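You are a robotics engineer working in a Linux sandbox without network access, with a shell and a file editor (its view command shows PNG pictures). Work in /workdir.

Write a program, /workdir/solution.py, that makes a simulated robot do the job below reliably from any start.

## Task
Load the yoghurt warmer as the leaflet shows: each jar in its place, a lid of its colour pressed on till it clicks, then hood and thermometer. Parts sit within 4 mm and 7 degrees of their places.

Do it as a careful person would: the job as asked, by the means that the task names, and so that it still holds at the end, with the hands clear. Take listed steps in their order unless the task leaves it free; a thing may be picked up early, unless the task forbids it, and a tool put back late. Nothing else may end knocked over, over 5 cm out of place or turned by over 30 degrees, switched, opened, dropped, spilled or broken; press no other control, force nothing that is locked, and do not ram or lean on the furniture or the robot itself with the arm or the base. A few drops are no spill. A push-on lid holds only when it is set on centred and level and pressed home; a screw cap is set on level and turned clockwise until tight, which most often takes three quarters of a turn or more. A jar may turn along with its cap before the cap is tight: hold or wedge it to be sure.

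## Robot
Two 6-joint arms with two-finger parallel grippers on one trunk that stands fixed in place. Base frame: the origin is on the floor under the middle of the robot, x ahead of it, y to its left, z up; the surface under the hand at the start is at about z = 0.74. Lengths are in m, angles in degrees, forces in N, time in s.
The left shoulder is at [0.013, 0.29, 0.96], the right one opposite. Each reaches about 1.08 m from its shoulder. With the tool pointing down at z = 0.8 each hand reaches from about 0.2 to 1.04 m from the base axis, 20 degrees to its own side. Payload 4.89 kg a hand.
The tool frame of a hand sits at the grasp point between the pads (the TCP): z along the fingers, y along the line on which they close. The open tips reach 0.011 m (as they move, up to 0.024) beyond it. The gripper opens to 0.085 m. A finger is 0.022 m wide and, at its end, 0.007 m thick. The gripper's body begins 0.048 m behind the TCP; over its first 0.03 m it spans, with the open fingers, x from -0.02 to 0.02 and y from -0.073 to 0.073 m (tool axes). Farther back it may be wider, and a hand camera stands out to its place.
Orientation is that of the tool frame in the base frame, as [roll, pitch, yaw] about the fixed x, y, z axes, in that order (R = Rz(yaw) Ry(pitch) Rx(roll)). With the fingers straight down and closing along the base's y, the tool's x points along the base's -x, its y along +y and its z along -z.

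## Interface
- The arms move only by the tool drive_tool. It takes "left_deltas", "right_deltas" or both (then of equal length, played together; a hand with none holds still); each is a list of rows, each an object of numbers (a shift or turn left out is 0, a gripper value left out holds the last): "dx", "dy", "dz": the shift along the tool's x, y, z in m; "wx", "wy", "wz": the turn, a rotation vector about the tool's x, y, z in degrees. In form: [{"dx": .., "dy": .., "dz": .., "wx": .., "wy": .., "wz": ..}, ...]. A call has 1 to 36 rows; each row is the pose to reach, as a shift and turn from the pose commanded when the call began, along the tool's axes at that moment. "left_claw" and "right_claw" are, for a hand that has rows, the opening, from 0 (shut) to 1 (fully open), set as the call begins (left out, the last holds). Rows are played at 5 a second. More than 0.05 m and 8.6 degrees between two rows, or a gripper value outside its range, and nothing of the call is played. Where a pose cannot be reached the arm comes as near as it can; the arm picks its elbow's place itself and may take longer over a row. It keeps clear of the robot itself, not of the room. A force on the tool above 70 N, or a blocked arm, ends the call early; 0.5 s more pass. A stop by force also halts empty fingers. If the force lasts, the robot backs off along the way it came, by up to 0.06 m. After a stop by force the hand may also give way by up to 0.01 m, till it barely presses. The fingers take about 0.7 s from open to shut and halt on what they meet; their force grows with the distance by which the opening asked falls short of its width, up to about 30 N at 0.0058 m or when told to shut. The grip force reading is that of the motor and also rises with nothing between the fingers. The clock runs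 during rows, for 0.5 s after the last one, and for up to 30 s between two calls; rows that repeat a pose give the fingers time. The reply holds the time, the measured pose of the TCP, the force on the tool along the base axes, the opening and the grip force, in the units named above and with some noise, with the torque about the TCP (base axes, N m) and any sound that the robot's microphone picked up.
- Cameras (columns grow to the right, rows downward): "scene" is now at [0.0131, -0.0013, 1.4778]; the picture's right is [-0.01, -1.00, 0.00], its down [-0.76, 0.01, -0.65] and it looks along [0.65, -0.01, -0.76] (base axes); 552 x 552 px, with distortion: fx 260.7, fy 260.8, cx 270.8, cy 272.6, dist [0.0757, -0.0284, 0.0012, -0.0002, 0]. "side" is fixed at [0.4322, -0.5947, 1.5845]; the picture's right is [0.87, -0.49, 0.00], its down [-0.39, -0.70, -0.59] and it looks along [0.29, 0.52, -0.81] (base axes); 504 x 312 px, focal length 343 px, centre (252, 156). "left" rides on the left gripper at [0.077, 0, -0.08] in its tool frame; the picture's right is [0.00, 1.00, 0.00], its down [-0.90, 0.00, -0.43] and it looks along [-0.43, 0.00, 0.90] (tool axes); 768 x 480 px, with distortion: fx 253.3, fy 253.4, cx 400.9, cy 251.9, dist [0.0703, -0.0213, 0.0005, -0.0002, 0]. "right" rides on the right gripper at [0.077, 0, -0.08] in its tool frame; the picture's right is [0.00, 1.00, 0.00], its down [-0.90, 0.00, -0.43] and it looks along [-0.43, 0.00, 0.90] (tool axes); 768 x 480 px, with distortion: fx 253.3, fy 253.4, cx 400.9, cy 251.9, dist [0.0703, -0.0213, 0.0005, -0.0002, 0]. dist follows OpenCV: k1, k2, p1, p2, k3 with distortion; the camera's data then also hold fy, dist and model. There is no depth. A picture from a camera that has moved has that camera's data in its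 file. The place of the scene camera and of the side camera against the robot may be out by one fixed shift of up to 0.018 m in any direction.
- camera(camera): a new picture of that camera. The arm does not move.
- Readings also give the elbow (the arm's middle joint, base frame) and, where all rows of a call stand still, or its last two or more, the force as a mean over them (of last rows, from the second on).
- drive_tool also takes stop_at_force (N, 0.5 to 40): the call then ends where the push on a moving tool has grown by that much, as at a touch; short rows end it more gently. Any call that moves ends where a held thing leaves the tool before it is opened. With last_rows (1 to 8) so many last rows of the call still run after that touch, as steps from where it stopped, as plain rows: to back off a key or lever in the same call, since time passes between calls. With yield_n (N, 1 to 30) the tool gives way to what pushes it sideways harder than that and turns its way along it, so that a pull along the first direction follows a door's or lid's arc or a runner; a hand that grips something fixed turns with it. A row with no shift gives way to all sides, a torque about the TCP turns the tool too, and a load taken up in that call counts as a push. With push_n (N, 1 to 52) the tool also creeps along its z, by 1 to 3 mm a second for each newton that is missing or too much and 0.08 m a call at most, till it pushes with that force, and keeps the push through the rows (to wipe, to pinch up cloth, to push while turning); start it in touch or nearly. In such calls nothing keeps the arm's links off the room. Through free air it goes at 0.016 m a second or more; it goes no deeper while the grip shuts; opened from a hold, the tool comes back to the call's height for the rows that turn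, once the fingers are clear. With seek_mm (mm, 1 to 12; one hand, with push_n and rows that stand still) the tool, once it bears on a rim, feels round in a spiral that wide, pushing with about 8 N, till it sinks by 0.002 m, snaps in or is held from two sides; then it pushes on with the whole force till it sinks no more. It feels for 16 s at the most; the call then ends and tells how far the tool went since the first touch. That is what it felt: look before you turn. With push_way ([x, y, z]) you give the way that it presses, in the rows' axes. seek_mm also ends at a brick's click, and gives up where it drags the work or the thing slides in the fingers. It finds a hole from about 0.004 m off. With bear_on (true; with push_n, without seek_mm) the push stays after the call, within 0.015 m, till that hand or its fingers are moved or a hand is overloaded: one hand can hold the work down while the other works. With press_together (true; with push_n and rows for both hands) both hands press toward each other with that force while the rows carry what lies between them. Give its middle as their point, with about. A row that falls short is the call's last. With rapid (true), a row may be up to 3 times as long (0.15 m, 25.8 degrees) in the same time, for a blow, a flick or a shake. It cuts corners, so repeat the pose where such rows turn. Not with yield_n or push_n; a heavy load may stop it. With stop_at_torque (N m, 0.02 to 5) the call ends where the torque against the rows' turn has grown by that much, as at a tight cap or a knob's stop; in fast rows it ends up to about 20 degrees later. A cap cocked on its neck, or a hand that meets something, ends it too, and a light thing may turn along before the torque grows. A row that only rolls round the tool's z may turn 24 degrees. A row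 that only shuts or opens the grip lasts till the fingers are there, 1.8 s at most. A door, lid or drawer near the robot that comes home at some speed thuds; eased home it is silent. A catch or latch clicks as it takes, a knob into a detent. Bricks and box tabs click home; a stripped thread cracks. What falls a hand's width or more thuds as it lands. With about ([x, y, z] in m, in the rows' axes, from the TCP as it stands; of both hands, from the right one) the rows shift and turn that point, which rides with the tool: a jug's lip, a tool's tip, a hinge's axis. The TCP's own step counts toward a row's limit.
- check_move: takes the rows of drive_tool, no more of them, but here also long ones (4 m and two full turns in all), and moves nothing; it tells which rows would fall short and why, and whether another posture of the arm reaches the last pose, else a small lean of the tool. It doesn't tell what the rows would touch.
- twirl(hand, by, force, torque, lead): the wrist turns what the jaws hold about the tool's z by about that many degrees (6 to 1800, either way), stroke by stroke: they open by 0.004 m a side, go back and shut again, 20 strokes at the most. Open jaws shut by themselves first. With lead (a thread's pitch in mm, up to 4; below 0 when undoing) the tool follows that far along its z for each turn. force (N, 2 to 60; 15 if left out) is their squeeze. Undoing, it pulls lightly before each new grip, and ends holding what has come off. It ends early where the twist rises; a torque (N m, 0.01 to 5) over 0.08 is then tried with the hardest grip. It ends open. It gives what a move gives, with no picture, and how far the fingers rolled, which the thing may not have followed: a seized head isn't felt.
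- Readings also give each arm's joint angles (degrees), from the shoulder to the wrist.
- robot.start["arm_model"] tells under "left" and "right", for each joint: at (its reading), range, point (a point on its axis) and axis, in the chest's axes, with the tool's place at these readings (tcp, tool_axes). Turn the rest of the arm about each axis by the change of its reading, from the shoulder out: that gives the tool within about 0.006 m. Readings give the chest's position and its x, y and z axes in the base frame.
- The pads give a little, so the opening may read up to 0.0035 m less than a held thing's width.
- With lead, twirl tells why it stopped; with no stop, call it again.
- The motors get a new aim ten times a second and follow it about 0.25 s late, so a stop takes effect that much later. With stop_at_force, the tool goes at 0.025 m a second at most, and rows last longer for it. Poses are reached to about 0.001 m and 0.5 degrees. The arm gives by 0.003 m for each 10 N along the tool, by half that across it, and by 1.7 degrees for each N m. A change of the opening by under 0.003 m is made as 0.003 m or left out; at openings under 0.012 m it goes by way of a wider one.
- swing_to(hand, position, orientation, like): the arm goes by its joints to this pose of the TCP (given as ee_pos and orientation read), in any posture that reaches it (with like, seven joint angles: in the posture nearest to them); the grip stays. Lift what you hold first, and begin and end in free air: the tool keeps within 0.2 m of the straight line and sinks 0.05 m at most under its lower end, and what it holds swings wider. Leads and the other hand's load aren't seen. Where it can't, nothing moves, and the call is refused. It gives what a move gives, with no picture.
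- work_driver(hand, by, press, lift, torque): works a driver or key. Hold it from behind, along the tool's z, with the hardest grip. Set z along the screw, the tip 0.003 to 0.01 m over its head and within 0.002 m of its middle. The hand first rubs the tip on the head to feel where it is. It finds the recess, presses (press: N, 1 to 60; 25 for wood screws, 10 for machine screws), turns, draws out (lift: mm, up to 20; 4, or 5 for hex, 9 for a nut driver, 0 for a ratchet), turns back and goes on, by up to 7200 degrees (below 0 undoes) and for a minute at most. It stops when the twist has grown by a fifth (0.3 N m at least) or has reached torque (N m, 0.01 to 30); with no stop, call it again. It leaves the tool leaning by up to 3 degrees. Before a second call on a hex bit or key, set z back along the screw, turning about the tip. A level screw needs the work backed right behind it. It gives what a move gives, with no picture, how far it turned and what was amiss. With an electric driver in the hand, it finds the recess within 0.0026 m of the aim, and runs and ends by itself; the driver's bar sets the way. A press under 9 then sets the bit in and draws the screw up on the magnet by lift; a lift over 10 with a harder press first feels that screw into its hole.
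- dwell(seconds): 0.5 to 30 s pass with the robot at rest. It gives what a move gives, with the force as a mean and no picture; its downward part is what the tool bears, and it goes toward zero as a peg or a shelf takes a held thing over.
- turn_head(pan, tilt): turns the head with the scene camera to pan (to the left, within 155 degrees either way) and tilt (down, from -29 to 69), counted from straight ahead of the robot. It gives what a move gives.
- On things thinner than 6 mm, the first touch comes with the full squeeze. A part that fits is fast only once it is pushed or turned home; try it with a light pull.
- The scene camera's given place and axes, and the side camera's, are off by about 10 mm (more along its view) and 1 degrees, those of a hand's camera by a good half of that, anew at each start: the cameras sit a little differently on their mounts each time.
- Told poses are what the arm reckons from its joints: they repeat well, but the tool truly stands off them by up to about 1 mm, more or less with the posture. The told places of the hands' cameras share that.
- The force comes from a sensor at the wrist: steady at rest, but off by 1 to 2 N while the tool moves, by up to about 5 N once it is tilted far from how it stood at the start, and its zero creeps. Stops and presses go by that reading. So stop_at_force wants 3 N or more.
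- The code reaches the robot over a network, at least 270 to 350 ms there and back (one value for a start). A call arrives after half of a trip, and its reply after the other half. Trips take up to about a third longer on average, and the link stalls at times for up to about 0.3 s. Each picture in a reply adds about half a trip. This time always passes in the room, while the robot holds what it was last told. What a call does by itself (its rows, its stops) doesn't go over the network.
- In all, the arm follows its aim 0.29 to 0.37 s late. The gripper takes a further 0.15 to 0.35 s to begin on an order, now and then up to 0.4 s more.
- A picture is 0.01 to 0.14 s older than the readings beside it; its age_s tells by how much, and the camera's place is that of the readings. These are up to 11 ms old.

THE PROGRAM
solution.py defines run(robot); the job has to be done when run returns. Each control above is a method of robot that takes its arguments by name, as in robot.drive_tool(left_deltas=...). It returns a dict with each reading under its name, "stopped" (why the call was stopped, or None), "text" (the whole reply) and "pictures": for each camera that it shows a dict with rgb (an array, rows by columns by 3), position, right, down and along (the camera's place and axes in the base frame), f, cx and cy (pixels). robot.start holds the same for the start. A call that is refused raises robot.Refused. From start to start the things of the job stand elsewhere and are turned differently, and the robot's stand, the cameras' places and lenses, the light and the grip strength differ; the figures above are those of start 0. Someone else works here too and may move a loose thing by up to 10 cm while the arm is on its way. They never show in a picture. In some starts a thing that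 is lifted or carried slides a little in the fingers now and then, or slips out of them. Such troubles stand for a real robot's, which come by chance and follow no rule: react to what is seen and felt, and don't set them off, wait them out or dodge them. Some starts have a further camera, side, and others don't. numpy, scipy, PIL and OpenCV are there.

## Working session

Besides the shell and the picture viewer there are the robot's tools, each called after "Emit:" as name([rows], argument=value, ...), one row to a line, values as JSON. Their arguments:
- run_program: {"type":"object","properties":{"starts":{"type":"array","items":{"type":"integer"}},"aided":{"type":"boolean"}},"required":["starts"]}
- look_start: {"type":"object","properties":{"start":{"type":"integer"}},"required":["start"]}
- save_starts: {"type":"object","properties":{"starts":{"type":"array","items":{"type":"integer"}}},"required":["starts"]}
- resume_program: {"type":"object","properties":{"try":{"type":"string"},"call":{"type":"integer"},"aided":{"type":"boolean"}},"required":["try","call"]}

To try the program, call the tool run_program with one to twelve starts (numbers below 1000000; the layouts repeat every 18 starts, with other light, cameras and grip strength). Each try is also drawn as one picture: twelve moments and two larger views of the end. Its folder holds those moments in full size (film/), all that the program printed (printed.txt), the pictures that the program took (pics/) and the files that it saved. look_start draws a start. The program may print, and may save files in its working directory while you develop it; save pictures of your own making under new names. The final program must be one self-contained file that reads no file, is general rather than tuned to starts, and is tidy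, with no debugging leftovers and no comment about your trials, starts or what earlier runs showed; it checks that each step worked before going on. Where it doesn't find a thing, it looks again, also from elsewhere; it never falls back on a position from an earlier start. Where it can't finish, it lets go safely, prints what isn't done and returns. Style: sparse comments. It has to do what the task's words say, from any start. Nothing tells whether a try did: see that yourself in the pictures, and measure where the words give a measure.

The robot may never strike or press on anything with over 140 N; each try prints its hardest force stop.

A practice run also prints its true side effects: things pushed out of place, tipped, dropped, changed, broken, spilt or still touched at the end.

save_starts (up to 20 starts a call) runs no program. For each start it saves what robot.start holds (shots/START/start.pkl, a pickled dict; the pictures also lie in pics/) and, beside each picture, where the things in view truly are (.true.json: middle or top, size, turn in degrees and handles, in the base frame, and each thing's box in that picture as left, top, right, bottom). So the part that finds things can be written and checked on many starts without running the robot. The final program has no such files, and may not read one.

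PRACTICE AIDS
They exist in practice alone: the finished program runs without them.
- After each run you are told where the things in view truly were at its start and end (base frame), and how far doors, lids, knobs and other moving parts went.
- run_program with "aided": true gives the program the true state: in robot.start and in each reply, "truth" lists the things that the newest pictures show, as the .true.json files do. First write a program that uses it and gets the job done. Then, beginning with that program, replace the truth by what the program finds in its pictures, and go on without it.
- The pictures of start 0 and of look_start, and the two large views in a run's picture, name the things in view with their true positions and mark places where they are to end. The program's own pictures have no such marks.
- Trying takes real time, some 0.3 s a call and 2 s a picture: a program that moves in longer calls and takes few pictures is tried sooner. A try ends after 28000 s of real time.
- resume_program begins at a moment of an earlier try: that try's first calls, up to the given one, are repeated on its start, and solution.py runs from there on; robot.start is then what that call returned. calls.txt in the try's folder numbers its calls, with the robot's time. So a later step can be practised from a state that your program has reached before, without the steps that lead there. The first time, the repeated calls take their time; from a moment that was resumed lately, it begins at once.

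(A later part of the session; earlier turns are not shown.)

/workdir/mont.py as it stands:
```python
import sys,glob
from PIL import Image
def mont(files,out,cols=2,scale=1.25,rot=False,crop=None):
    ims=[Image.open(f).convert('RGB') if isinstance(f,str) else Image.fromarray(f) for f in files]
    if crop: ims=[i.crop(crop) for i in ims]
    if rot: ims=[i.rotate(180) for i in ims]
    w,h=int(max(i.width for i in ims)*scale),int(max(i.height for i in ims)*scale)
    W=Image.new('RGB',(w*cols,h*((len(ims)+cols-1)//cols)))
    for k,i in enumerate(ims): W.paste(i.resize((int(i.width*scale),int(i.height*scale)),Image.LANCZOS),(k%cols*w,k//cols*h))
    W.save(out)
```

```bash
cd /workdir; sed -n 420,860p solution.py
```

```text
    values = np.zeros(len(free))
    for reach in reaches:
        edges = [(view, outline(view, edge, moved(values))) for view in views for edge in shape]
        traces = [(view, edge.points, *trace(view, edge, moved(values), reach * MM))
                  for view, edge in edges]
        for scale in np.array([0.5, 0.3, 0.2, 0.2]) * reach * MM:
            miss = misses(values)
            slopes = np.array([(misses(values + 1e-3 * e) - miss) / 1e-3
                               for e in np.eye(len(free))])
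            weighted = slopes / (1 + (miss / scale) ** 2) ** 2 / (0.7 * MM) ** 2
            values = values - np.linalg.solve(weighted @ slopes.T + np.eye(len(free)),
                                              weighted @ miss + values)
    visible = np.concatenate([t[-1] for t in traces])
    matched = np.sum(abs(misses(values)) < 0.35 * reaches[-1] * MM)
    return Fit(moved(values), matched / max(visible.sum(), 0.2 * len(visible)), visible.mean())


def locate(view, shape, pose, reach, freedom, swing=0, coarse=None):
    """Finds a shape near its expected pose in one close picture."""
    yaws = pose.yaw + np.arange(-swing, swing + 0.5, 1.0)
    swept = sweep([view], coarse or shape, pose.xy, reach, yaws, pose.origin[2] - TABLE, 1.5 * MM)
    return fit([view], shape, peaks(swept)[0][1], freedom, (4, 4, 2.5, 1.6))


def calibrate(views, marks, mount, reach):
    """The mounting error that makes round things (coarse shape, shape, pose) agree in all views."""
    sightings = []
    for view in views:
        for i, (coarse, shape, pose) in enumerate(marks):
            top = UP * shape[0].points[0, 2]
            sight = view.camera.origin - pose(top)
            if unit(sight)[2] < 0.6 or np.isnan(view.sample(pose(top)[None, None])).any():
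                continue
            found = locate(view, shape, pose, reach, (20, 20, 20, 0, 0, 0), coarse=coarse)
            if found.support > 0.6 and found.seen > 0.8:
                sightings.append((view, i, top[2], view.project(found.pose(top))))

    def misses(values):
        cameras = {view: view.camera_with(values[:6]) for view in views}
        shifts = values[6:].reshape(-1, 2)
        errors = [view.project(np.r_[marks[i][2].xy + shifts[i], TABLE + top], cameras[view])
                  - pixel for view, i, top, pixel in sightings]
        return np.concatenate(errors + [values[:6] * 15, values[6:]])

    values = np.r_[mount, np.zeros(2 * len(marks))]
    for loss in ("soft_l1", "cauchy"):
        values = least_squares(misses, values, loss=loss, f_scale=0.5, x_scale=MM).x
    for view in views:
        view.remount(values[:6])
    return values[:6]


def read_plan(views, leaflet):
    """The colour for each hole, from the leaflet's view from above; None if it is unreadable."""
    discs = np.array([[0.0635 + 0.395 * y, -0.1515 - 0.395 * x, 0] for x, y in HOLES])
    shifts = lattice(*[np.arange(-12, 13, 2) * MM] * 2, [0])
    probes = shifts[:, None, None] + discs[:, None] + ring(5 * MM, 0, None, count=8).points
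    readings = []
    for view in views:
        tones = view.sample((leaflet @ PAGE)(probes).reshape(-1, 8, 3)).reshape(probes.shape)
        match = {colour: np.nan_to_num(tint(printed, tones)).mean(axis=2)
                 for colour, printed in HUES.items()}
        readings += [(np.prod([match[c][:, i] for i, c in enumerate(plan)], axis=0).max(), plan)
                     for plan in set(permutations(COLOURS * 2))]
    score, plan = max(readings)
    return plan if score > 0.3 else None


def face_panel(views, warmer):
    """The warmer's pose turned so that its teal panel is on the -y wall."""
    wall = lattice(np.linspace(-0.06, 0.06, 25), [-0.083], np.linspace(0.014, 0.032, 5))

    def evidence(pose):
        shares = [np.nan_to_num(tint("teal", view.sample(pose(wall)[None]))).mean()
                  for view in views
                  if unit(pose.inverse()(view.camera.origin) - wall.mean(axis=0))[1] < -0.2]
        return max(shares, default=0.05)

    return max(warmer, warmer.spun(180), key=evidence)


# ---------------------------------------------------------------- finding fallen parts

# A crease lies on a body's outline wherever just one of its two faces looks at the camera.
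Crease = namedtuple("Crease", "points first second cue gap backed")


def lathe(profile, cue, gap=0.0):
    """The creases of a convex round body, from (radius, height) pairs going up."""
    out = ring(1, 0, None, count=24).normals
    (radius, low), (_, high) = profile[:2]
    facets = [out @ turn("z", angle) for angle in (-7.5, 7.5)]
    parts = [(out * radius + UP * z, *facets) for z in np.arange(low + 3 * MM, high, 6 * MM)]
    slopes = [(1, 0), *np.diff(profile, axis=0), (-1, 0)]
    faces = [unit(out * rise - UP * run) for run, rise in slopes]
    parts += [(out * r + UP * z, *pair) for (r, z), *pair in zip(profile, faces, faces[1:]) if r]
    return Crease(*map(np.concatenate, zip(*parts)), cue, gap, False)


def drum(radius, low, high, cue, gap=0.0):
    return lathe([(radius, low), (radius, high)], cue, gap)


def blade(edge, face=UP):
    """A flat edge as a crease that the body hides from behind."""
    points, bevel = edge.points[::3], edge.normals[::3] / 50
    return Crease(points, bevel + face, bevel - face, edge.cue, edge.gap, True)


def leanings(most, step, spins=(0,)):
    angles = [(spin - way, lean, way) for lean in range(0, most + 1, step) for spin in spins
              for way in np.arange(0, 360, step / max(np.sin(np.radians(lean)), 0.01))]
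    return Rotation.from_euler("zyz", angles, degrees=True).as_rotvec()


def blotches(views, hue, centre, reach, size):
    """Scores places in the space over the table by how surely all views show the hue there."""
    step = 5 * MM
    xs, ys = (np.arange(c - r, c + r, step) for c, r in zip(centre, reach))
    places = lattice(xs, ys, TABLE + np.arange(8, 120, 10) * MM)
    total, weights = 0, 0.02 * len(views)
    for view in views:
        share = np.concatenate([tint(hue, view.sample(strip[None])[0])
                                for strip in np.split(places, len(xs))])
        weight = unit(view.camera.origin - places)[:, 2] ** 4 * ~np.isnan(share)
        total, weights = total + weight * np.nan_to_num(share), weights + weight
    scores = (total / weights).reshape(len(xs), len(ys), -1) ** 3
    return cv2.GaussianBlur(scores, (0, 0), size / 6 / step).ravel(), places, np.zeros(len(places))


def match(views, crease, origins, axes, gap):
    """For each pose, how well the crease's share of the outline shows in the views."""
    total, count = np.zeros((2, len(origins)))
    for view in views:
        eyes = np.einsum("ni,nij->nj", view.camera.origin - origins, axes)
        a, b = (eyes @ face.T - dot(crease.points, face) for face in (crease.first, crease.second))
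        n, p = np.nonzero(a * b < 0)
        if not len(n):
            continue
        normals = unit(crease.first[p] * abs(b[n, p, None]) + crease.second[p] * abs(a[n, p, None]))
        probes = np.stack([crease.points[p] + normals * side * max(gap, crease.gap)
                           for side in (-1, 0, 1)], axis=1)
        tones = view.sample(probes @ axes[n].transpose(0, 2, 1) + origins[n, None])
        cue = np.where(crease.backed & (b[n, p] > 0), 0.1, crease.cue(*tones.transpose(1, 0, 2)))
        total += np.bincount(n, np.nan_to_num(cue * cue / (cue * cue + 0.03)), len(origins))
        count += np.bincount(n, 1 - 0.7 * np.isnan(cue), len(origins))
    return total / np.maximum(count, 1)


def tumble(views, creases, place, turns):
    """The best (score, pose) of a body near a place, climbing from each of these turns."""
    middle = creases[0].points.mean(axis=0)
    size = np.mean([length(crease.points - middle).mean() for crease in creases])

    def poses(guesses):
        axes = Rotation.from_rotvec(guesses[:, 3:] / size).as_matrix()
        return guesses[:, :3] - axes @ middle, axes

    def winners(trials, gap):
        batches = map(poses, np.array_split(trials.reshape(-1, 6), trials.size // 1800 + 1))
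        scores = np.hstack([[match(views, c, *batch, gap) for c in creases] for batch in batches])
        scores = np.average(scores, 0, [3, 2][:len(creases)]).reshape(len(trials), -1)
        order = np.argsort(-scores.max(axis=1))
        return trials[order, scores.argmax(axis=1)[order]], scores.max()

    offsets = lattice(*[np.arange(-24, 25, 8) * MM] * 3)
    starts = np.broadcast_arrays(place + offsets[length(offsets) < 0.026], turns[:, None] * size)
    guesses, score = winners(np.concatenate(starts, axis=-1), 7 * MM)
    moves = np.r_[np.zeros((1, 6)), np.eye(6), -np.eye(6)]
    for gap, keep in ((5 * MM, 120), (3 * MM, 60), (2 * MM, 20), (1.2 * MM, 6)):
        for stride in np.linspace(1, 0.3, 9) * gap:
            guesses, score = winners(guesses[:keep, None] + moves * stride, gap)
    origins, axes = poses(guesses)
    return score, Frame(origins[0], axes[0])


def squared(pose, middle, rest_lean, former):
    """A round body's pose with y level, and with its axis upright or level where it nearly is."""
    x, y, z = pose.axes[:, 2]
    lean = np.degrees(np.arctan2(np.hypot(x, y), z))
    if abs(wrap(lean, 90)) < 7:
        lean = 90 * round(lean / 90)
    if lean % 180 == 0:
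        x, y, _ = np.cross(former.axes[:, 1], UP)
    axes = turn("yz", [lean - rest_lean, np.degrees(np.arctan2(y, x))])
    return Frame(pose(middle) - axes @ middle, axes)


# ---------------------------------------------------------------- parts

DOWN = np.diag([-1.0, 1.0, -1.0])
CAMERA = np.array([0.077, 0.0, -0.08])
FULL_OPENING = 0.0853
ROW_KEYS = ("dx", "dy", "dz", "wx", "wy", "wz")


def hand_axes(yaw, tilt=0):
    return turn("yz", [-tilt, yaw]) @ DOWN


class Solid:
    """An upright box or cylinder, for keeping clear and for masking."""

    def __init__(self, half, low, high, frame=Frame([0, 0, 0])):
        self.frame = frame @ Frame(UP * (low + high) / 2)
        self.radius = half if np.isscalar(half) else 0
        self.half = np.r_[np.broadcast_to(half, 2) - self.radius, (high - low) / 2]
        if self.radius:
            points = [ring(half, s * self.half[2], None, count=16).points for s in (-1, 1)]
        else:
            points = [lattice(*[np.linspace(-1, 1, 5)] * 2, [-1, 1]) * self.half]
        self.points = self.frame(np.concatenate(points))

    def distance(self, points):
        outside = np.maximum(abs(self.frame.inverse()(points)) - self.half, 0)
        return np.hypot(np.maximum(length(outside[:, :2]) - self.radius, 0), outside[:, 2])


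def walls(a, b, thickness, top):
    t = thickness / 2
    return [Solid(half, 0, top, Frame(np.multiply(middle, s))) for s in (-1, 1)
            for half, middle in (((t, b), (a - t, 0, 0)), ((a, t), (0, b - t, 0)))]


Grip = namedtuple("Grip", "tool width anchor depth")


def grips(anchor, depth, width, yaws=range(0, 360, 15), tilts=(0, 12, 22, 32, 42, -22, -42)):
    """Tool poses that hold a part at `anchor`, with the fingertips `depth` below it."""
    found = []
    for yaw, tilt in product(yaws, tilts):
        axes = hand_axes(yaw, tilt)
        dip = depth * abs(axes[2, 2]) + 0.011 * abs(axes[2, 0]) - depth
        origin = anchor - axes[:, 2] * (tip_reach(width) - depth) + UP * dip
        found.append(Grip(Frame(origin, axes), width, anchor, depth))
    return found


def regrips(stance, found):
    """Grips laid out for a part in that stance, in the part's own frame."""
    back = stance.inverse()
    return [grip._replace(tool=back @ grip.tool, anchor=back(grip.anchor)) for grip in found]


def on_side(radius, top):
    return Frame([-top / 2, 0, radius], turn("y", 90))


def side_grips(height, depth, radius):
    return regrips(on_side(radius, 2 * height),
                   grips(UP * radius, depth, 2 * radius, (0, 180), range(-42, 43, 14)))


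def round_grips(height, depth, radius, top):
    """Grips across a round part that stands upright, lies on its side or stands on its head."""
    on_head = grips(UP * height, depth, 2 * radius, (0, 180), range(-42, 43, 14))
    return (grips(UP * height, depth, 2 * radius) + side_grips(top / 2, 0.014, radius)
            + regrips(Frame(UP * top, DOWN), on_head))


@dataclass(eq=False)
class Kind:
    name: str
    shape: list
    solids: list
    least: float            # the sweep score from which it counts as seen
    yaws: range = range(1)  # the turns that look different
    coarse: list = None
    silhouette: list = None
    hue: str = None
    creases: list = None
    grips: list = None
    rest: float = 0.0       # height of its origin when it lies on the table
    rest_lean: float = 0.0  # how far the z axis of its creases then leans
    on_side: Frame = None
    steepest: float = 25.0  # how far the hand may lean while fitting it
    wide: bool = False


POSTS = [(-POST_OFFSET, 0, 0), (POST_OFFSET, 0, 0)]
LEAFLET_KIND = Kind(
    "leaflet", LEAFLET,
    [Solid((LEAFLET_SLANT / 2, LEAFLET_HALF + 5 * MM), -0.01, 0.004,
           PAGE @ Frame([LEAFLET_SLANT / 2, 0, 0])),
     Solid((0.08, LEAFLET_HALF), 0, 0.008, Frame([0.08, 0, 0]))],
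    0.3, range(-40, 41))
WARMER_KIND = Kind(
    "warmer", WARMER,
    [Solid((0.118, 0.083), 0, WARMER_FLOOR)] + walls(0.118, 0.083, 0.008, WARMER_LEDGE)
    + walls(0.118, 0.083, 0.004, WARMER_TOP),
    0.18, range(0, 180, 2))
BLOCK_KIND = Kind("block", BLOCK, [Solid((0.026, 0.029), 0, BLOCK_TOP)], 0.4, range(0, 180, 6))
RACK_KIND = Kind(
    "rack", RACK,
    [Solid((0.1085, 0.0735), 0, RACK_PLATE)] + [Solid(0.008, 0, POST_TOP, Frame(p)) for p in POSTS],
    0.4, range(0, 180, 3), steepest=35, wide=True, hue="blue", creases=[blade(RACK[0])],
    grips=[g for p in POSTS for g in grips(p + UP * 0.045, 0.02, 0.015)])
HOOD_KIND = Kind(
    "hood", HOOD, [Solid((0.114, 0.079), 0, HOOD_TOP), Solid(0.014, HOOD_TOP, KNOB_TOP)],
    0.28, range(0, 180, 2), steepest=35, wide=True, grips=grips(UP * 0.058, 0.016, 0.028),
    hue="teal", creases=[drum(13.4 * MM, HOOD_TOP, KNOB_TOP, border("teal")), blade(HOOD[0])])
LID_PINCHES = regrips(on_side(LID_RADIUS, LID_TOP), grips(UP * 0.048, 0.009, LID_TOP, (90, 270)))
LID_KINDS = {c: Kind(
    c + " lid", LID[c], [Solid(LID_RADIUS, 0, LID_TOP)], 0.5, silhouette=LID_SIDE[c], hue=c,
    creases=[drum(26.5 * MM, 0, LID_TOP, border(hue)), blade(ring(-22.5 * MM, 0, brighter), -UP)],
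    on_side=Frame([LID_RADIUS, 0, LID_RADIUS], turn("y", 90)),
    grips=round_grips(0.012, 0.01, LID_RADIUS, LID_TOP) + LID_PINCHES)
    for c, hue in HUES.items()}
JAR_KINDS = {c: Kind(
    c + " jar", RIM[c], [Solid(JAR_RADIUS, 0, JAR_TOP)], 0.45, coarse=JAR[c], hue=c,
    creases=[lathe(YOGHURT_PROFILE, border(hue), 2.5 * MM), blade(RIM[c][0])],
    on_side=on_side(JAR_RADIUS, JAR_TOP), silhouette=RIM[c] + YOGHURT[c],
    grips=(round_grips(0.042, 0.014, JAR_RADIUS, JAR_TOP)
           + side_grips(0.04, 0.006, JAR_RADIUS) + side_grips(0.012, 0.006, JAR_RADIUS)))
    for c, hue in HUES.items()}
THERMOMETER_KIND = Kind(
    "thermometer", [STEM, DIAL_SIDES],
    [Solid(radius, -DIAL_HALF, end, Frame([0, 0, 0], turn("y", 90)))
     for radius, end in ((DIAL_RADIUS, DIAL_HALF), (STEM_WIDTH / 2, STEM_END))],
    0.2, range(0, 360, 4), [STEM, DIAL_GLINT, DIAL_SHADOW], rest=DIAL_RADIUS, rest_lean=90,
    steepest=50,
    creases=[drum(DIAL_RADIUS, -DIAL_HALF, DIAL_HALF, border("grey")),
             drum(0, DIAL_HALF, STEM_END, streak, 4 * MM)],
    grips=(grips(np.zeros(3), 0.013, 0.036, (180,), (-45,))
           + grips(np.zeros(3), 0.013, 0.036, (0, 180), (0, 15, -15, 30, -30))
           + [grip for aside in (0, -0.009, 0.009) for grip in
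              grips(np.array([0, aside, 0.014]), 0.009, 0.015, (90, 270), (0, 15, -15, 30, -30))]
           + [grip for along in (0.025, 0.05) for grip in
              grips(np.array([along, 0, 0]), 0.007, STEM_WIDTH, (0, 180), range(-45, 46, 15))]
           + regrips(Frame([0, 0, 0], turn("y", -90)),
                     grips(UP * DIAL_HALF, 0.0105, 0.036, (0, 180), (42, -42)))))


class Thing:
    """A thing on the table or, once it is fitted, riding on its host."""

    def __init__(self, kind):
        self.kind, self.host, self.local = kind, None, None
        self.points = np.concatenate([solid.points for solid in kind.solids])

    @property
    def pose(self):
        return self.host.pose @ self.local if self.host else self.local

    @pose.setter
    def pose(self, pose):
        self.local = self.host.pose.inverse() @ pose if self.host else pose

    @property
    def upset(self):
        return self.pose.axes[2, 2] < np.cos(np.radians(4))

    @property
    def astray(self):
        return self.upset or self.pose.origin[2] > TABLE + self.kind.rest + 4 * MM

    @property
    def middle(self):
        return self.kind.creases[0].points.mean(axis=0)

    def move_to(self, host, pose):
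        self.host = host
        self.pose = pose

    def distance(self, points):
        local = self.pose.inverse()(points)
        return np.min([solid.distance(local) for solid in self.kind.solids], axis=0)


# ---------------------------------------------------------------- arms

class Mishap(Exception):
    """A step did not go as expected."""


@lru_cache(maxsize=64)
def hand_points(opening):
    half, tip = opening / 2, tip_reach(opening)
    parts = [lattice([-0.011, 0, 0.011], [half, half + 0.007 + up / 8], [tip - up])
             for up in np.linspace(0, 0.036, 5)]
    parts += [lattice([-0.017, 0, 0.017], half + np.linspace(0, 0.026, 3), [tip - 0.041]),
              lattice([-0.02, 0.02], np.linspace(0.008, 0.073, 5), [-0.048]),
              lattice(np.linspace(-0.056, 0.1, 8), [0.015, 0.045], [-0.08, -0.12])]
    return np.concatenate([part * [1, mirror, 1] for part in parts for mirror in (1, -1)])


class Arm:
    def __init__(self, robot, side):
        self.robot, self.side, self.sign = robot, side, 1 if side == "left" else -1
        self.shoulder = np.array([0.06, 0.42 * self.sign, 0.96])
        self.home = Frame([0.42, 0.62 * self.sign, 1.07], hand_axes(0))
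        self.mount, self.grey = np.zeros(6), None
        self.held, self.grip, self.clicked = None, None, False
        self.read(robot.start)
        self.aim, self.samples = self.pose, 1

    def read(self, reply):
        self.readings, self.pose = reply, tool_frame(reply, self.side)
        self.opening = reply[self.side + "_grip_width"]

    def ask(self, control, **arguments):
        try:
            reply = control(**arguments)
        except self.robot.Refused as refusal:
            raise Mishap(f"the robot refused a call ({refusal})") from refusal
        self.clicked |= "snap" in str(reply.get("heard"))
        return reply

    @property
    def parked(self):
        return length(self.pose.origin - self.home.origin) < 0.02

    def wrist(self, tool):
        """For a tool pose: the arm's heading, its stretch, the last joint's angle, wrist points."""
        x, _, z = tool.axes.T
        centre = tool.origin - 0.242 * z
        out = centre - self.shoulder
        heading = (np.arctan2(out[1], out[0])
                   + self.sign * np.arcsin(min(0.133 / length(out[:2]), 1)))
        left = np.array([-np.sin(heading), np.cos(heading), 0])
        axis = unit(np.cross(z, left))
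        bend = centre - 0.1 * axis
        forearm = bend + 0.133 * self.sign * left
        roll = np.degrees(np.arccos(np.clip(-x @ axis, -1, 1)))
        points = np.array([centre + 0.11 * z, centre + 0.05 * z, centre, bend, forearm])
        return np.degrees(heading), length(forearm - self.shoulder), roll, points

    def effort(self, tool):
        """How awkward a pose is; infinite out of reach."""
        if tool.axes[2, 2] > -0.5 or abs(tool.axes[2, 1]) > 0.4:
            return np.inf
        _, stretch, roll, _ = self.wrist(tool)
        if not 0.25 < stretch < 0.806 or roll > 155:
            return np.inf
        return tool.lean / 20 + (roll / 130) ** 2 + ramp(stretch, 0.77, 0.806) ** 2

    def path(self, start, goal, step):
        """Poses between two tool poses, turning the way that the last joint allows."""
        ends = []
        for tool in (start, goal):
```

```bash
cd /workdir; cat > endcheck.py <<'E'
import numpy as np
# warmer(x,y,yaw), rack(x,y,yaw), six jars (plain,plain,pandan,pandan,taro,taro), hood(x,y,yaw), thermometer
D={
66:((831,217,-82),(831,218,-82),[(786,285),(859,294),(869,223),(796,214),(805,142),(879,151)],(831,218,98),(831,218)),
67:((679,192,-94),(679,192,-94),[(647,267),(721,261),(716,189),(641,195),(637,123),(710,117)],(679,192,86),(679,191)),
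68:((740,120,-90),(741,120,-90),[(780,191),(706,191),(779,119),(705,119),(778,47),(705,48)],(740,120,-90),(741,120)),
69:((797,120,-82),(798,120,-82),[(750,187),(824,196),(760,116),(834,125),(844,53),(770,43)],(797,120,-82),(797,121)),
70:((777,182,92),(778,181,-87),[(819,109),(744,106),(816,182),(741,179),(812,254),(739,251)],(777,182,-88),(777,181)),
71:((821,86,-90),(821,87,90),[(785,159),(860,158),(859,87),(784,88),(784,15),(859,15)],(820,85,-90),(820,85)),
72:((749,14,-3),(750,15,177),[(681,57),(675,-17),(747,-21),(752,51),(823,48),(819,-26)],(749,14,176),(749,14)),
73:((662,182,-90),(663,183,-90),[(627,255),(702,254),(701,183),(627,183),(700,111),(626,112)],(662,182,90),(662,182)),
74:((715,130,-79),(715,130,-80),[(666,195),(740,207),(679,125),(753,137),(692,53),(765,67)],(716,131,-79),(716,131)),
75:((743,283,89),(744,283,-91),[(706,212),(779,210),(708,284),(781,283),(708,355),(781,355)],(743,283,-91),(742,283)),
76:((798,217,97),(798,218,97),[(771,143),(844,151),(762,214),(835,223),(827,294),(754,285)],(799,217,-83),(798,217)),
77:((761,115,-93),(762,115,-93),[(802,185),(729,189),(725,118),(800,113),(723,45),(795,42)],(761,115,-93),(761,116)),
}
for s,(w,r,J,h,t) in D.items():
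    a=np.radians(w[2]);R=np.array([[np.cos(a),-np.sin(a)],[np.sin(a),np.cos(a)]]);L=lambda p:(np.array(p[:2])-w[:2])@R
    e=[np.hypot(L(j)[0]-72*(k//2-1),abs(L(j)[1])-37) for k,j in enumerate(J)]
    print(s,'jars max %.1f'%max(e),'rack %.1f %d'%(np.hypot(*L(r)),(r[2]-w[2]+90)%180-90),'hood %.1f %d'%(np.hypot(*L(h)),(h[2]-w[2]+90)%180-90),'therm %.1f'%np.hypot(*L(t)))
E
python endcheck.py; python -c "
import glob
from mont import mont
fs=[sorted(glob.glob('runs/044_start%d/pics/*.png'%s))[-1] for s in range(72,78)]
mont(fs,'v/a.png',cols=3,scale=.9,rot=True,crop=(130,20,670,480))"; md5sum solution.py runs/044_start77/solution.py
```

```text
66 jars max 2.7 rack 1.0 0 hood 1.0 0 therm 1.0
67 jars max 1.2 rack 0.0 0 hood 0.0 0 therm 1.0
68 jars max 3.2 rack 1.0 0 hood 0.0 0 therm 1.0
69 jars max 1.2 rack 1.0 0 hood 0.0 0 therm 1.0
70 jars max 3.4 rack 1.4 1 hood 0.0 0 therm 1.0
71 jars max 2.0 rack 1.0 0 hood 1.4 0 therm 1.4
72 jars max 3.0 rack 1.4 0 hood 0.0 -1 therm 0.0
73 jars max 3.0 rack 1.4 0 hood 0.0 0 therm 0.0
74 jars max 2.5 rack 0.0 -1 hood 1.4 0 therm 1.4
75 jars max 2.0 rack 1.0 0 hood 0.0 0 therm 1.0
76 jars max 2.2 rack 1.0 0 hood 1.0 0 therm 0.0
77 jars max 2.7 rack 1.0 0 hood 0.0 0 therm 1.0
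6e596727ac693156749fc928238c241b  solution.py
6e596727ac693156749fc928238c241b  runs/044_start77/solution.py
```

View /workdir/v/a.png

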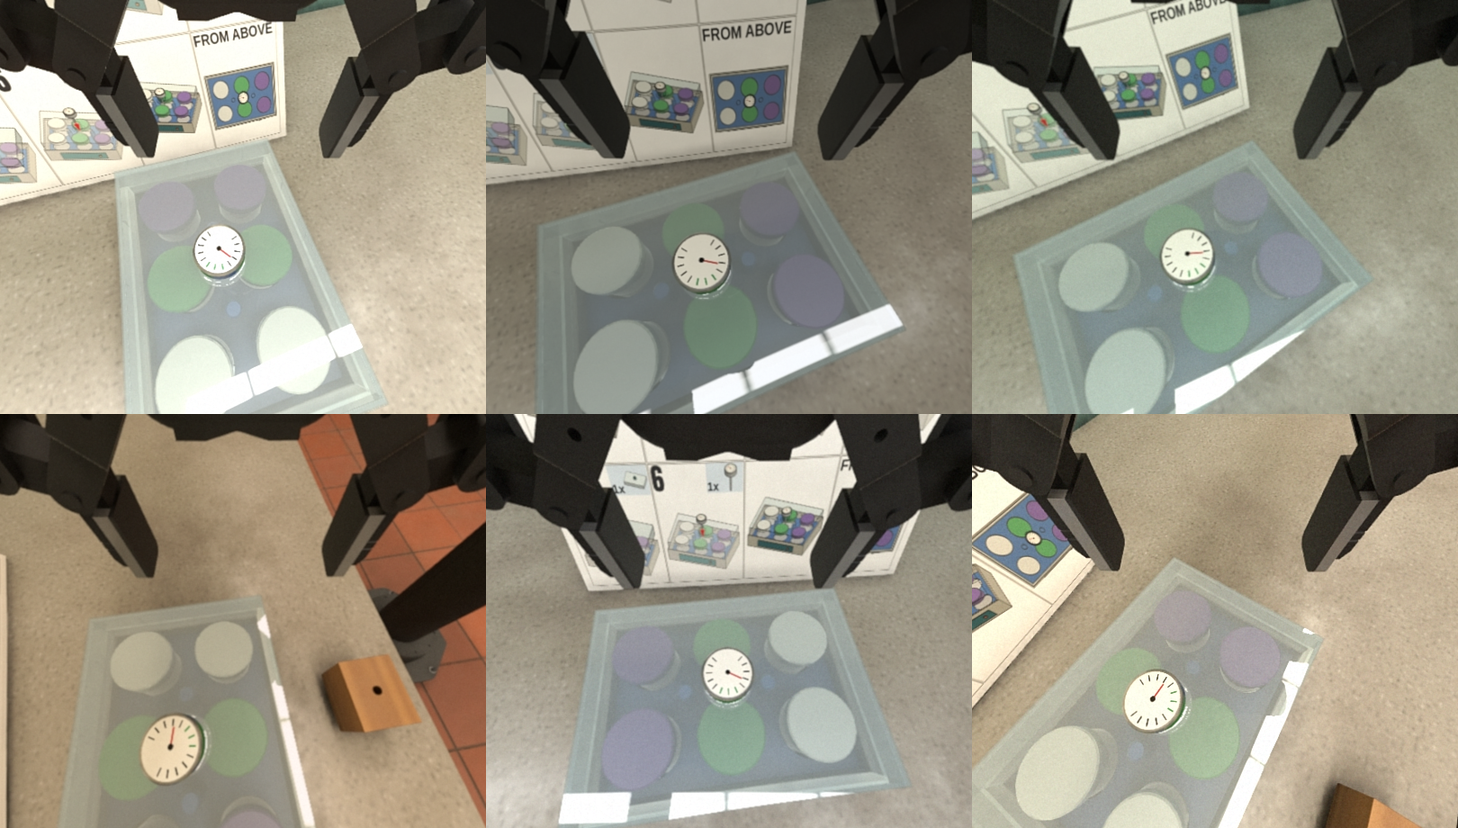

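```bash
cd /workdir && sed -n 860,1260p solution.py
```

```text
        for tool in (start, goal):
            roll, pitch, yaw = Rotation.from_matrix(tool.axes @ DOWN).as_euler("xyz", degrees=True)
            heading = self.wrist(tool)[0]
            ends.append(np.r_[tool.origin, roll, pitch, heading + wrap(yaw - heading)])
        change = ends[1] - ends[0]
        count = int(max(length(change[:3]) / step, length(change[3:]) / 7)) + 1
        return [Frame(p[:3], turn("xyz", p[3:]) @ DOWN) for p in np.linspace(*ends, count + 1)[1:]]

    def drive(self, poses, **options):
        steps = [self.aim.inverse() @ pose for pose in poses]
        rows = [dict(zip(ROW_KEYS, np.r_[step.origin, step.rotation].tolist())) for step in steps]
        reply = self.ask(self.robot.drive_tool, **{self.side + "_deltas": rows}, **options)
        self.read(reply)
        self.aim = Frame(poses[-1].origin, Rotation.from_matrix(poses[-1].axes).as_matrix())
        stopped = reply["stopped"] or ""
        if "as much as was asked" in stopped:
            self.aim.origin[2] = self.pose.origin[2]
        if ("push_n" in options or "measured" in stopped
                or length(self.aim.origin - self.pose.origin) > 3 * MM
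                or length((self.aim.inverse() @ self.pose).rotation) > 2):
            self.aim, self.samples = self.pose, 0
        if self.held and (self.opening < self.grip.width - 8 * MM or "left the tool" in stopped):
            thing = self.release()
            thing.pose = None
            raise Mishap(f"the {thing.kind.name} slipped out of the fingers")
        return stopped

    def follow(self, poses):
        """Free-air moves, which also refine the estimate of the commanded pose."""
        for i in range(0, len(poses), 22):
            batch = poses[i:i + 22]
            if self.drive(batch + batch[-1:]):
                return False
            self.samples += 1
            error, gain = self.aim.inverse() @ self.pose, max(1 / self.samples, 0.1)
            spin = Rotation.from_rotvec(error.rotation * gain, degrees=True).as_matrix()
            self.aim = self.aim @ Frame(error.origin * gain, spin)
        return length(self.pose.origin - poses[-1].origin) < 3 * MM

    def move(self, goal, step=0.025):
        for _ in range(3):
            if self.follow(self.path(self.aim, goal, step)):
                return
        raise Mishap(f"the {self.side} arm is held up")

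    def lower(self, goal, force=5, step=5 * MM, beyond=0.0):
        """Goes down until it touches something; returns the height left to the goal."""
        poses = self.path(self.aim, goal.shifted(-UP * beyond), step)
        for i in range(0, len(poses), 36):
            if self.drive(poses[i:i + 36], stop_at_force=force):
                break
        return self.pose.origin[2] - goal.origin[2]

    def feel(self, goal, force=5, beyond=10 * MM):
        return self.lower(goal, force, 2.5 * MM, beyond)

    def press(self, poses, force):
        self.drive(poses, push_n=force, push_way=(-UP @ self.aim.axes).tolist())

    def jaws(self, opening):
        self.drive([self.aim] * 2, **{self.side + "_claw": float(ramp(opening, 0, FULL_OPENING))})

    def release(self):
        thing, self.held = self.held, None
        thing.move_to(None, thing.pose)
        return thing

    def picture(self):
        return {**self.readings, **self.ask(self.robot.camera, camera=self.side)}

    def view(self, reply=None):
        return View(reply or self.picture(), self.side, self.mount, self.grey)

    def body(self, tool):
        """Points on the hand and on what it holds."""
        points = hand_points(round(self.opening, 3))
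        return tool(np.r_[points, self.held.local(self.held.points)] if self.held else points)


# ---------------------------------------------------------------- the table

AREA = (0.75, 0.08), (0.44, 0.7)  # middle and half size of what the arms can reach
SURVEY_HEIGHT = 1.06
SURVEY_STOPS = {  # x, y, yaw, tilt
    "left": [(0.5, 0.5, 0, 0), (0.7, 0.5, 30, 0), (0.88, 0.45, -20, 10),
             (0.86, 0.2, 20, 10), (0.7, 0.17, -30, 0), (0.5, 0.17, 0, 0)],
    "right": [(0.5, -0.33, 0, 0), (0.7, -0.35, -30, 0), (0.88, -0.33, 20, 10),
              (0.84, -0.1, 0, 10), (0.68, -0.06, 30, 0), (0.5, -0.06, 0, 0)],
}
ALL_ROUND = [(0, 0, 0.2), (0, -0.11, 0.17), (-0.11, 0, 0.17), (0, 0.11, 0.17), (0.09, 0, 0.17),
             (-0.09, -0.1, 0.17), (-0.09, 0.1, 0.17), (-0.05, 0, 0.17), (-0.17, 0, 0.17),
             (-0.16, -0.08, 0.17), (-0.16, 0.08, 0.17)]


def between_jars(places):
    spacing = np.min([length(places - hole) for hole in HOLES], axis=0)
    return (spacing > LID_RADIUS) & (abs(places) < (0.105, 0.07)).all(axis=1)


class Stuck(Exception):
    """The job cannot be carried on."""


class Table:
    """Knows where the things are, and moves the arms among them."""

    def __init__(self, robot):
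        self.arms = [Arm(robot, side) for side in ("right", "left")]
        self.leaflet, self.warmer, self.block, self.rack, self.hood, self.thermometer = map(
            Thing, (LEAFLET_KIND, WARMER_KIND, BLOCK_KIND, RACK_KIND, HOOD_KIND, THERMOMETER_KIND))
        self.lids = [Thing(LID_KINDS[c]) for c in COLOURS * 2]
        self.jars = [Thing(JAR_KINDS[c]) for c in COLOURS * 2]
        self.things = [self.leaflet, self.warmer, self.block, self.rack, self.hood,
                       *self.lids, *self.jars, self.thermometer]
        self.outline, self.strains, self.fitted = None, {}, []
        self.wanted, self.doubtful, self.blocked = None, set(), []
        self.shifts = cycle((0, 0.04, -0.04))

    def standing(self, but=None):
        return [t for t in self.things if t.local and t is not but and t.host not in self.arms]

    def gap(self, points, but=None, limit=0.1):
        """The least distance from these points to any standing thing."""
        low, high = points.min(axis=0) - limit, points.max(axis=0) + limit
        for thing in self.standing(but):
            corners = thing.pose(thing.points)
            if (corners.min(axis=0) < high).all() and (corners.max(axis=0) > low).all():
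                limit = min(limit, thing.distance(points).min())
        return limit

    def room(self, arm, tool, points, but=None):
        wrist = arm.wrist(tool)[3]
        return min(self.gap(points, but, 0.025), self.gap(wrist, but, 0.085) - 0.06,
                   wrist[:, 2].min() - TABLE - 0.06)

    def headroom(self, points):
        """How far these points have to rise to pass over all but the leaflet."""
        tops = [t.pose(t.points)[:, 2].max() for t in self.standing(self.leaflet)]
        return max(max(tops + [TABLE + KNOB_TOP]) + 0.02 - points[:, 2].min(), 0)

    def hover(self, arm, tool):
        """The tool pose drawn up in the plane of the pads until hand and load are clear."""
        way = UP - tool.axes[:, 1] * tool.axes[2, 1]
        return tool.shifted(way / way[2] * self.headroom(arm.body(tool)))

    def travel(self, arm, goal):
        for other in self.arms:
            if other is not arm and goal is not arm.home:
                self.park(other)
        routes = []
        for lift, back in sorted(product((0, 0.04, 0.1, 0.18), (0, 0.05, 0.12, 0.2)), key=sum):
            vias = [p.shifted([-back, 0, lift]) for p in (arm.aim, goal)] if lift or back else []
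            stops = [arm.aim, *vias, goal]
            poses = [p for leg in zip(stops, stops[1:]) for p in arm.path(*leg, 0.02)]
            rooms = [self.room(arm, p, arm.body(p)) for p in [arm.aim] + poses]
            if all(arm.wrist(p)[1] < 0.812 for p in poses):
                routes.append((min(rooms), stops[1:]))
                if min(rooms) > min(0.014, rooms[0], rooms[-1]) - 2 * MM:
                    break
        room, stops = max(routes, key=FIRST, default=(0, []))
        if room <= 0:
            raise Mishap(f"the {arm.side} arm has no clear way")
        for stop in stops:
            arm.move(stop, 0.025 if arm.held else 0.045)

    def park(self, arm):
        if not arm.parked:
            self.travel(arm, arm.home)

    def look(self, arms, eye, target):
        """A view of the target from that place, or None where no hand can take it."""
        options = []
        for arm, yaw, tilt in product(arms, range(0, 360, 20), (0, 15, 30)):
            axes = hand_axes(yaw, tilt)
            tool = Frame(eye - axes @ CAMERA, axes)
            x, y, _ = unit(target - eye) @ axes
            if -0.5 < x < 0.1 and abs(y) < 0.5 and arm.effort(tool) < np.inf:
                options.append((arm.effort(tool), arm, tool))
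        for _, arm, tool in sorted(options, key=FIRST):
            if self.room(arm, tool, arm.body(tool)) > 0.012:
                self.travel(arm, tool)
                return arm.view()
        return None

    def candidates(self, swept, thing, count=1):
        """The best poses of a sweep at places that no other thing takes up."""
        scores, places, yaws = swept
        middle = thing.points.mean(axis=0)[0] * 2 * (thing is self.thermometer)
        angles = np.radians(yaws)
        ahead = places + middle * np.c_[np.cos(angles), np.sin(angles), 0 * angles]
        keep = np.flatnonzero(scores > thing.kind.least)
        for other, points in product(self.standing(thing), (places, ahead)):
            keep = keep[other.distance(points[keep] - UP * thing.kind.rest) > 0.012]
        if not len(keep):
            return []
        found = peaks((scores[keep], places[keep], yaws[keep]), count, 0.06)
        return [pose for score, pose in found if score > 0]

    def examine_thermometer(self, pose, arms):
        """Its exact pose from close views in the plane of the dial, or None if it is not there."""
        kind = THERMOMETER_KIND
        views = [self.look(arms, pose([0.01, y, 0.17]), pose([0.025, 0, 0])) for y in (-0.04, 0.04)]
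        views = [view for view in views if view]
        if not views:
            return None
        yaws, height = pose.yaw + np.arange(-20, 21, 1.0), pose.origin[2] - TABLE
        score, pose = peaks(sweep(views, kind.coarse, pose.xy, 0.03, yaws, height, MM))[0]
        found = fit(views, kind.shape, pose, LEVEL, (3, 2, 1.6))
        return found.pose if score > 0.55 and found.support > 0.4 else None

    def examine(self, thing, place):
        """The (score, pose) of a part that lies any way up near a place; no pose if it doesn't."""
        kind, arm = thing.kind, min(self.arms, key=lambda arm: length(arm.shoulder - place))
        looks = (self.look([arm], place + eye, place) for eye in ALL_ROUND)
        views = list(islice(filter(None, looks), 5))
        if len(views) < 3:
            return 0, None
        turns = leanings(26, 13, range(0, 180, 9)) if kind.wide else leanings(180, 20)
        score, pose = tumble(views, kind.creases, place, turns)
        former = thing.pose or pose
        if not kind.wide:
            pose = squared(pose, thing.middle, kind.rest_lean, former)
        elif pose.axes[:, 0] @ former.axes[:, 0] < 0:
            pose = pose @ Frame([0, 0, 0], turn("z", 180))
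        height = pose(thing.points)[:, 2].min() - TABLE
        taken = self.gap(pose([thing.middle]) + UP * 5 * MM, thing) == 0
        if score < 0.42 or height < -8 * MM or taken:
            return 0, None
        return score, pose.shifted(-UP * height) if height < 3 * MM else pose

    def hints(self, views, thing):
        """Places where a part may have fallen, the likeliest first."""
        kind = thing.kind
        if kind.hue:
            alike = [t for t in self.standing(thing) if t.kind in (kind, LID_KINDS.get(kind.hue))]
            views = [view.without([self.leaflet, *alike]) for view in views]
            swept = blotches(views, kind.hue, *AREA, np.ptp(kind.creases[0].points[:, 1]))
            if thing in self.lids:
                # Little shows of a lid that is wedged between the jars.
                swept[0][between_jars(self.warmer.pose.inverse()(swept[1])[:, :2])] *= 3
        else:
            levels = (([view.without(self.standing(thing)) for view in views], AREA, 0),
                      (views, (self.warmer.pose.xy, 0.07), WARMER_LEDGE + HOOD_TOP))
            looks = (DIAL_FACE, [0], 2 * DIAL_HALF), (kind.coarse, kind.yaws, kind.rest)
            sweeps = [sweep(some, shape, *area, yaws, base + height, 2.4 * MM)
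                      for (some, area, base), (shape, yaws, height) in product(levels, looks)]
            swept = map(np.concatenate, zip(*sweeps))
        return [pose.origin for _, pose in peaks(swept, 12, 0.05)
                if self.gap(pose([UP * 8 * MM]), thing) > 0]

    def rummage(self, views, thing):
        """Looks closely for a part that may have fallen."""
        places = ([thing.pose(thing.middle)] if thing.pose else []) + self.hints(views, thing)
        findings = [(0, thing.pose)]
        for place in places[:5]:
            if findings[-1][0] < 0.55:
                findings.append(self.examine(thing, place))
        thing.pose = max(findings, key=FIRST)[1]

    def spot(self, views, things, slack=0):
        sweeps = {}
        for thing in things:
            thing.pose = None
        for thing in things:
            kind = thing.kind
            if kind not in sweeps:
                sweeps[kind] = sweep(views, kind.coarse or kind.shape, *AREA, kind.yaws, kind.rest,
                                     (2.4 + slack) * MM, slack)
            if thing is self.thermometer:
                poses = (self.examine_thermometer(pose, self.arms)
                         for pose in self.candidates(sweeps[kind], thing, 5))
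            else:
                poses = self.candidates(sweeps[kind], thing)
            thing.pose = next(filter(None, poses), None)

    def tour(self):
        """Views of the whole table from above for each arm, from other places each time."""
        views, shift = {}, next(self.shifts)
        for arm in self.arms:
            replies = []
            for x, y, yaw, tilt in SURVEY_STOPS[arm.side]:
                self.travel(arm, Frame([x - abs(shift), y + shift, SURVEY_HEIGHT],
                                       hand_axes(yaw, tilt)))
                if arm.opening < 0.08:
                    arm.jaws(FULL_OPENING)
                replies.append(arm.picture())
            if arm.grey is None:
                arm.grey = np.median([table_grey(r["pictures"][arm.side]) for r in replies], axis=0)
            views[arm] = [arm.view(reply) for reply in replies]
        return views

    def calibrate(self, views, things, reach):
        marks = [(t.kind.coarse, t.kind.shape, t.pose) for t in things if t.pose]
        for arm in self.arms:
            arm.mount = calibrate(views[arm], marks, arm.mount, reach)

    def first_survey(self):
        """Finds everything and calibrates the cameras; returns the leaflet's colours."""
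        for arm in self.arms:
            arm.move(Frame([*arm.aim.xy, SURVEY_HEIGHT], arm.aim.axes))
        views = self.tour()
        wide = sum(views.values(), [])
        vivid = [lid for lid in self.lids if lid.kind is not LID_KINDS["white"]]
        self.spot(wide, [self.leaflet] + vivid, slack=1)
        places = [lid.pose.xy for lid in vivid if lid.pose]
        if not places or not self.leaflet.pose:
            raise Mishap("the lids or the leaflet are not in sight")
        for arm in self.arms:
            base = arm.shoulder[:2]
            out = min(places, key=lambda xy: length(xy - [0.5, 0])) - base
            x, y = base + unit(out) * min(length(out), 0.8)
            x = min(x, self.leaflet.pose.origin[0] - 0.16)
            for yaw, height in ((-75, 0.12), (0, 0.14), (75, 0.12)):
                self.travel(arm, Frame([x, y, TABLE + height], hand_axes(yaw - 30 * arm.sign)))
                views[arm].append(arm.view())
        self.calibrate(views, vivid, 0.025)
        self.spot(wide, self.things[:-1])
        self.calibrate(views, self.lids + self.jars, 0.008)
        self.spot(wide, [self.thermometer])
        if not self.warmer.pose or not self.leaflet.pose:
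            raise Mishap("the warmer or the leaflet is not in sight")
        self.warmer.pose = face_panel(wide, self.warmer.pose)
        colours = read_plan(wide, self.leaflet.pose)
        if not colours:
            raise Mishap("the leaflet is unreadable")
        corners = np.concatenate([t.pose(t.points)[:, :2] for t in self.standing()])
        self.outline = cv2.convexHull(np.float32(corners))
        return colours

    def survey(self):
        """Finds all loose things anew."""
        views = sum(self.tour().values(), [])
        self.find_warmer(views, 0.2)
        loose = [thing for thing in self.things[2:] if not thing.host]
        self.spot(views, loose)
        self.blocked.clear()
        self.doubtful.add(self.wanted)
        for thing in loose:
            if thing.kind in self.doubtful:
                self.rummage(views, thing)

    def fittings(self, host):
        """The outlines of all that is fitted on a thing, in its frame."""
        return [edge._replace(points=part.local(edge.points),
                              normals=edge.normals @ part.local.axes.T)
                for part in self.standing() if part.host is host
                for edge in (part.kind.silhouette or part.kind.shape) + self.fittings(part)]

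    def refit(self, views, thing):
        shape = thing.kind.shape + self.fittings(thing)
        found = fit(views, shape, thing.pose, (2, 2, 0, 0, 0, 1), (3, 2, 1.6))
        good = found.support > 0.4 and found.seen > (0.1 if thing.kind.wide else 0.4)
        if good:
            thing.pose = found.pose
        return good

    def find_warmer(self, views, reach=0.13):
        """Updates the warmer and the rack in it; tells whether it stood where it was expected."""
        closed = self.hood.host is self.warmer
        mark, shape, swing = (self.hood, KNOB, 0) if closed else (self.warmer, WARMER, 39)
        whole = shape if closed else shape + self.fittings(mark)
        inside = [t for t in self.jars + self.lids if t.host in self.things and not closed]
        bare = [view.without(inside) for view in views]
        old, freedom = mark.pose, (2, 2, 0, 0, 0, swing / 30)
        scores, places, yaws = sweep(bare, shape, old.xy, reach,
                                     old.yaw + np.arange(-swing, swing + 1, 1.5),
                                     old.origin[2] - TABLE)
        unmoved = scores[length(places - old.origin) < 4 * MM].max() + 0.05, old
        guesses = [(score, fit(views, whole, pose, freedom, (4, 2.5)))
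                   for score, pose in [unmoved, *peaks((scores, places, yaws), 8, 5 * MM)]]
        _, best = max(guesses, key=lambda guess: guess[0] + guess[1].support)
        found = fit(bare, shape, best.pose, freedom, (2.5, 1.6))
        if found.support < 0.3:
            return False
        pose = found.pose @ old.inverse() @ self.warmer.pose
        self.warmer.pose = flat(pose.xy, 0, pose.yaw)
        if self.rack in self.fitted and not closed:
            self.refit(views, self.rack)
        return length(found.pose.xy - old.xy) < 0.008


# ---------------------------------------------------------------- the job

Plan = namedtuple("Plan", "cost arm thing grip start goal", defaults=[None] * 5)
NO_PLAN = Plan(np.inf)
Task = namedtuple("Task", "kind host seat depth")
STEM_DOWN = turn("y", 90)
NUDGES = [(0, 0, 0), (0, 1, 0), (0, -1, 0), (1, 0, 0), (-1, 0, 0), (0, 0, 1), (0, 0, -1),
          (1, 1, 0), (-1, -1, 0), (1, -1, 0), (-1, 1, 0)]


class Job(Table):
    def strain(self, arm, thing, pose, grip):
        """The cost of holding a thing at a pose; infinite where the hand does not fit or reach."""
        tool = pose @ grip.tool
        key = arm, thing, *np.rint(tool(np.eye(3)) / MM).ravel()
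        if key not in self.strains:
            cost = arm.effort(tool)
            if cost < np.inf:
                lift = max(self.headroom(pose(thing.points)), 0.05)
                cost = max(cost, arm.effort(tool.shifted(UP * lift)))
```

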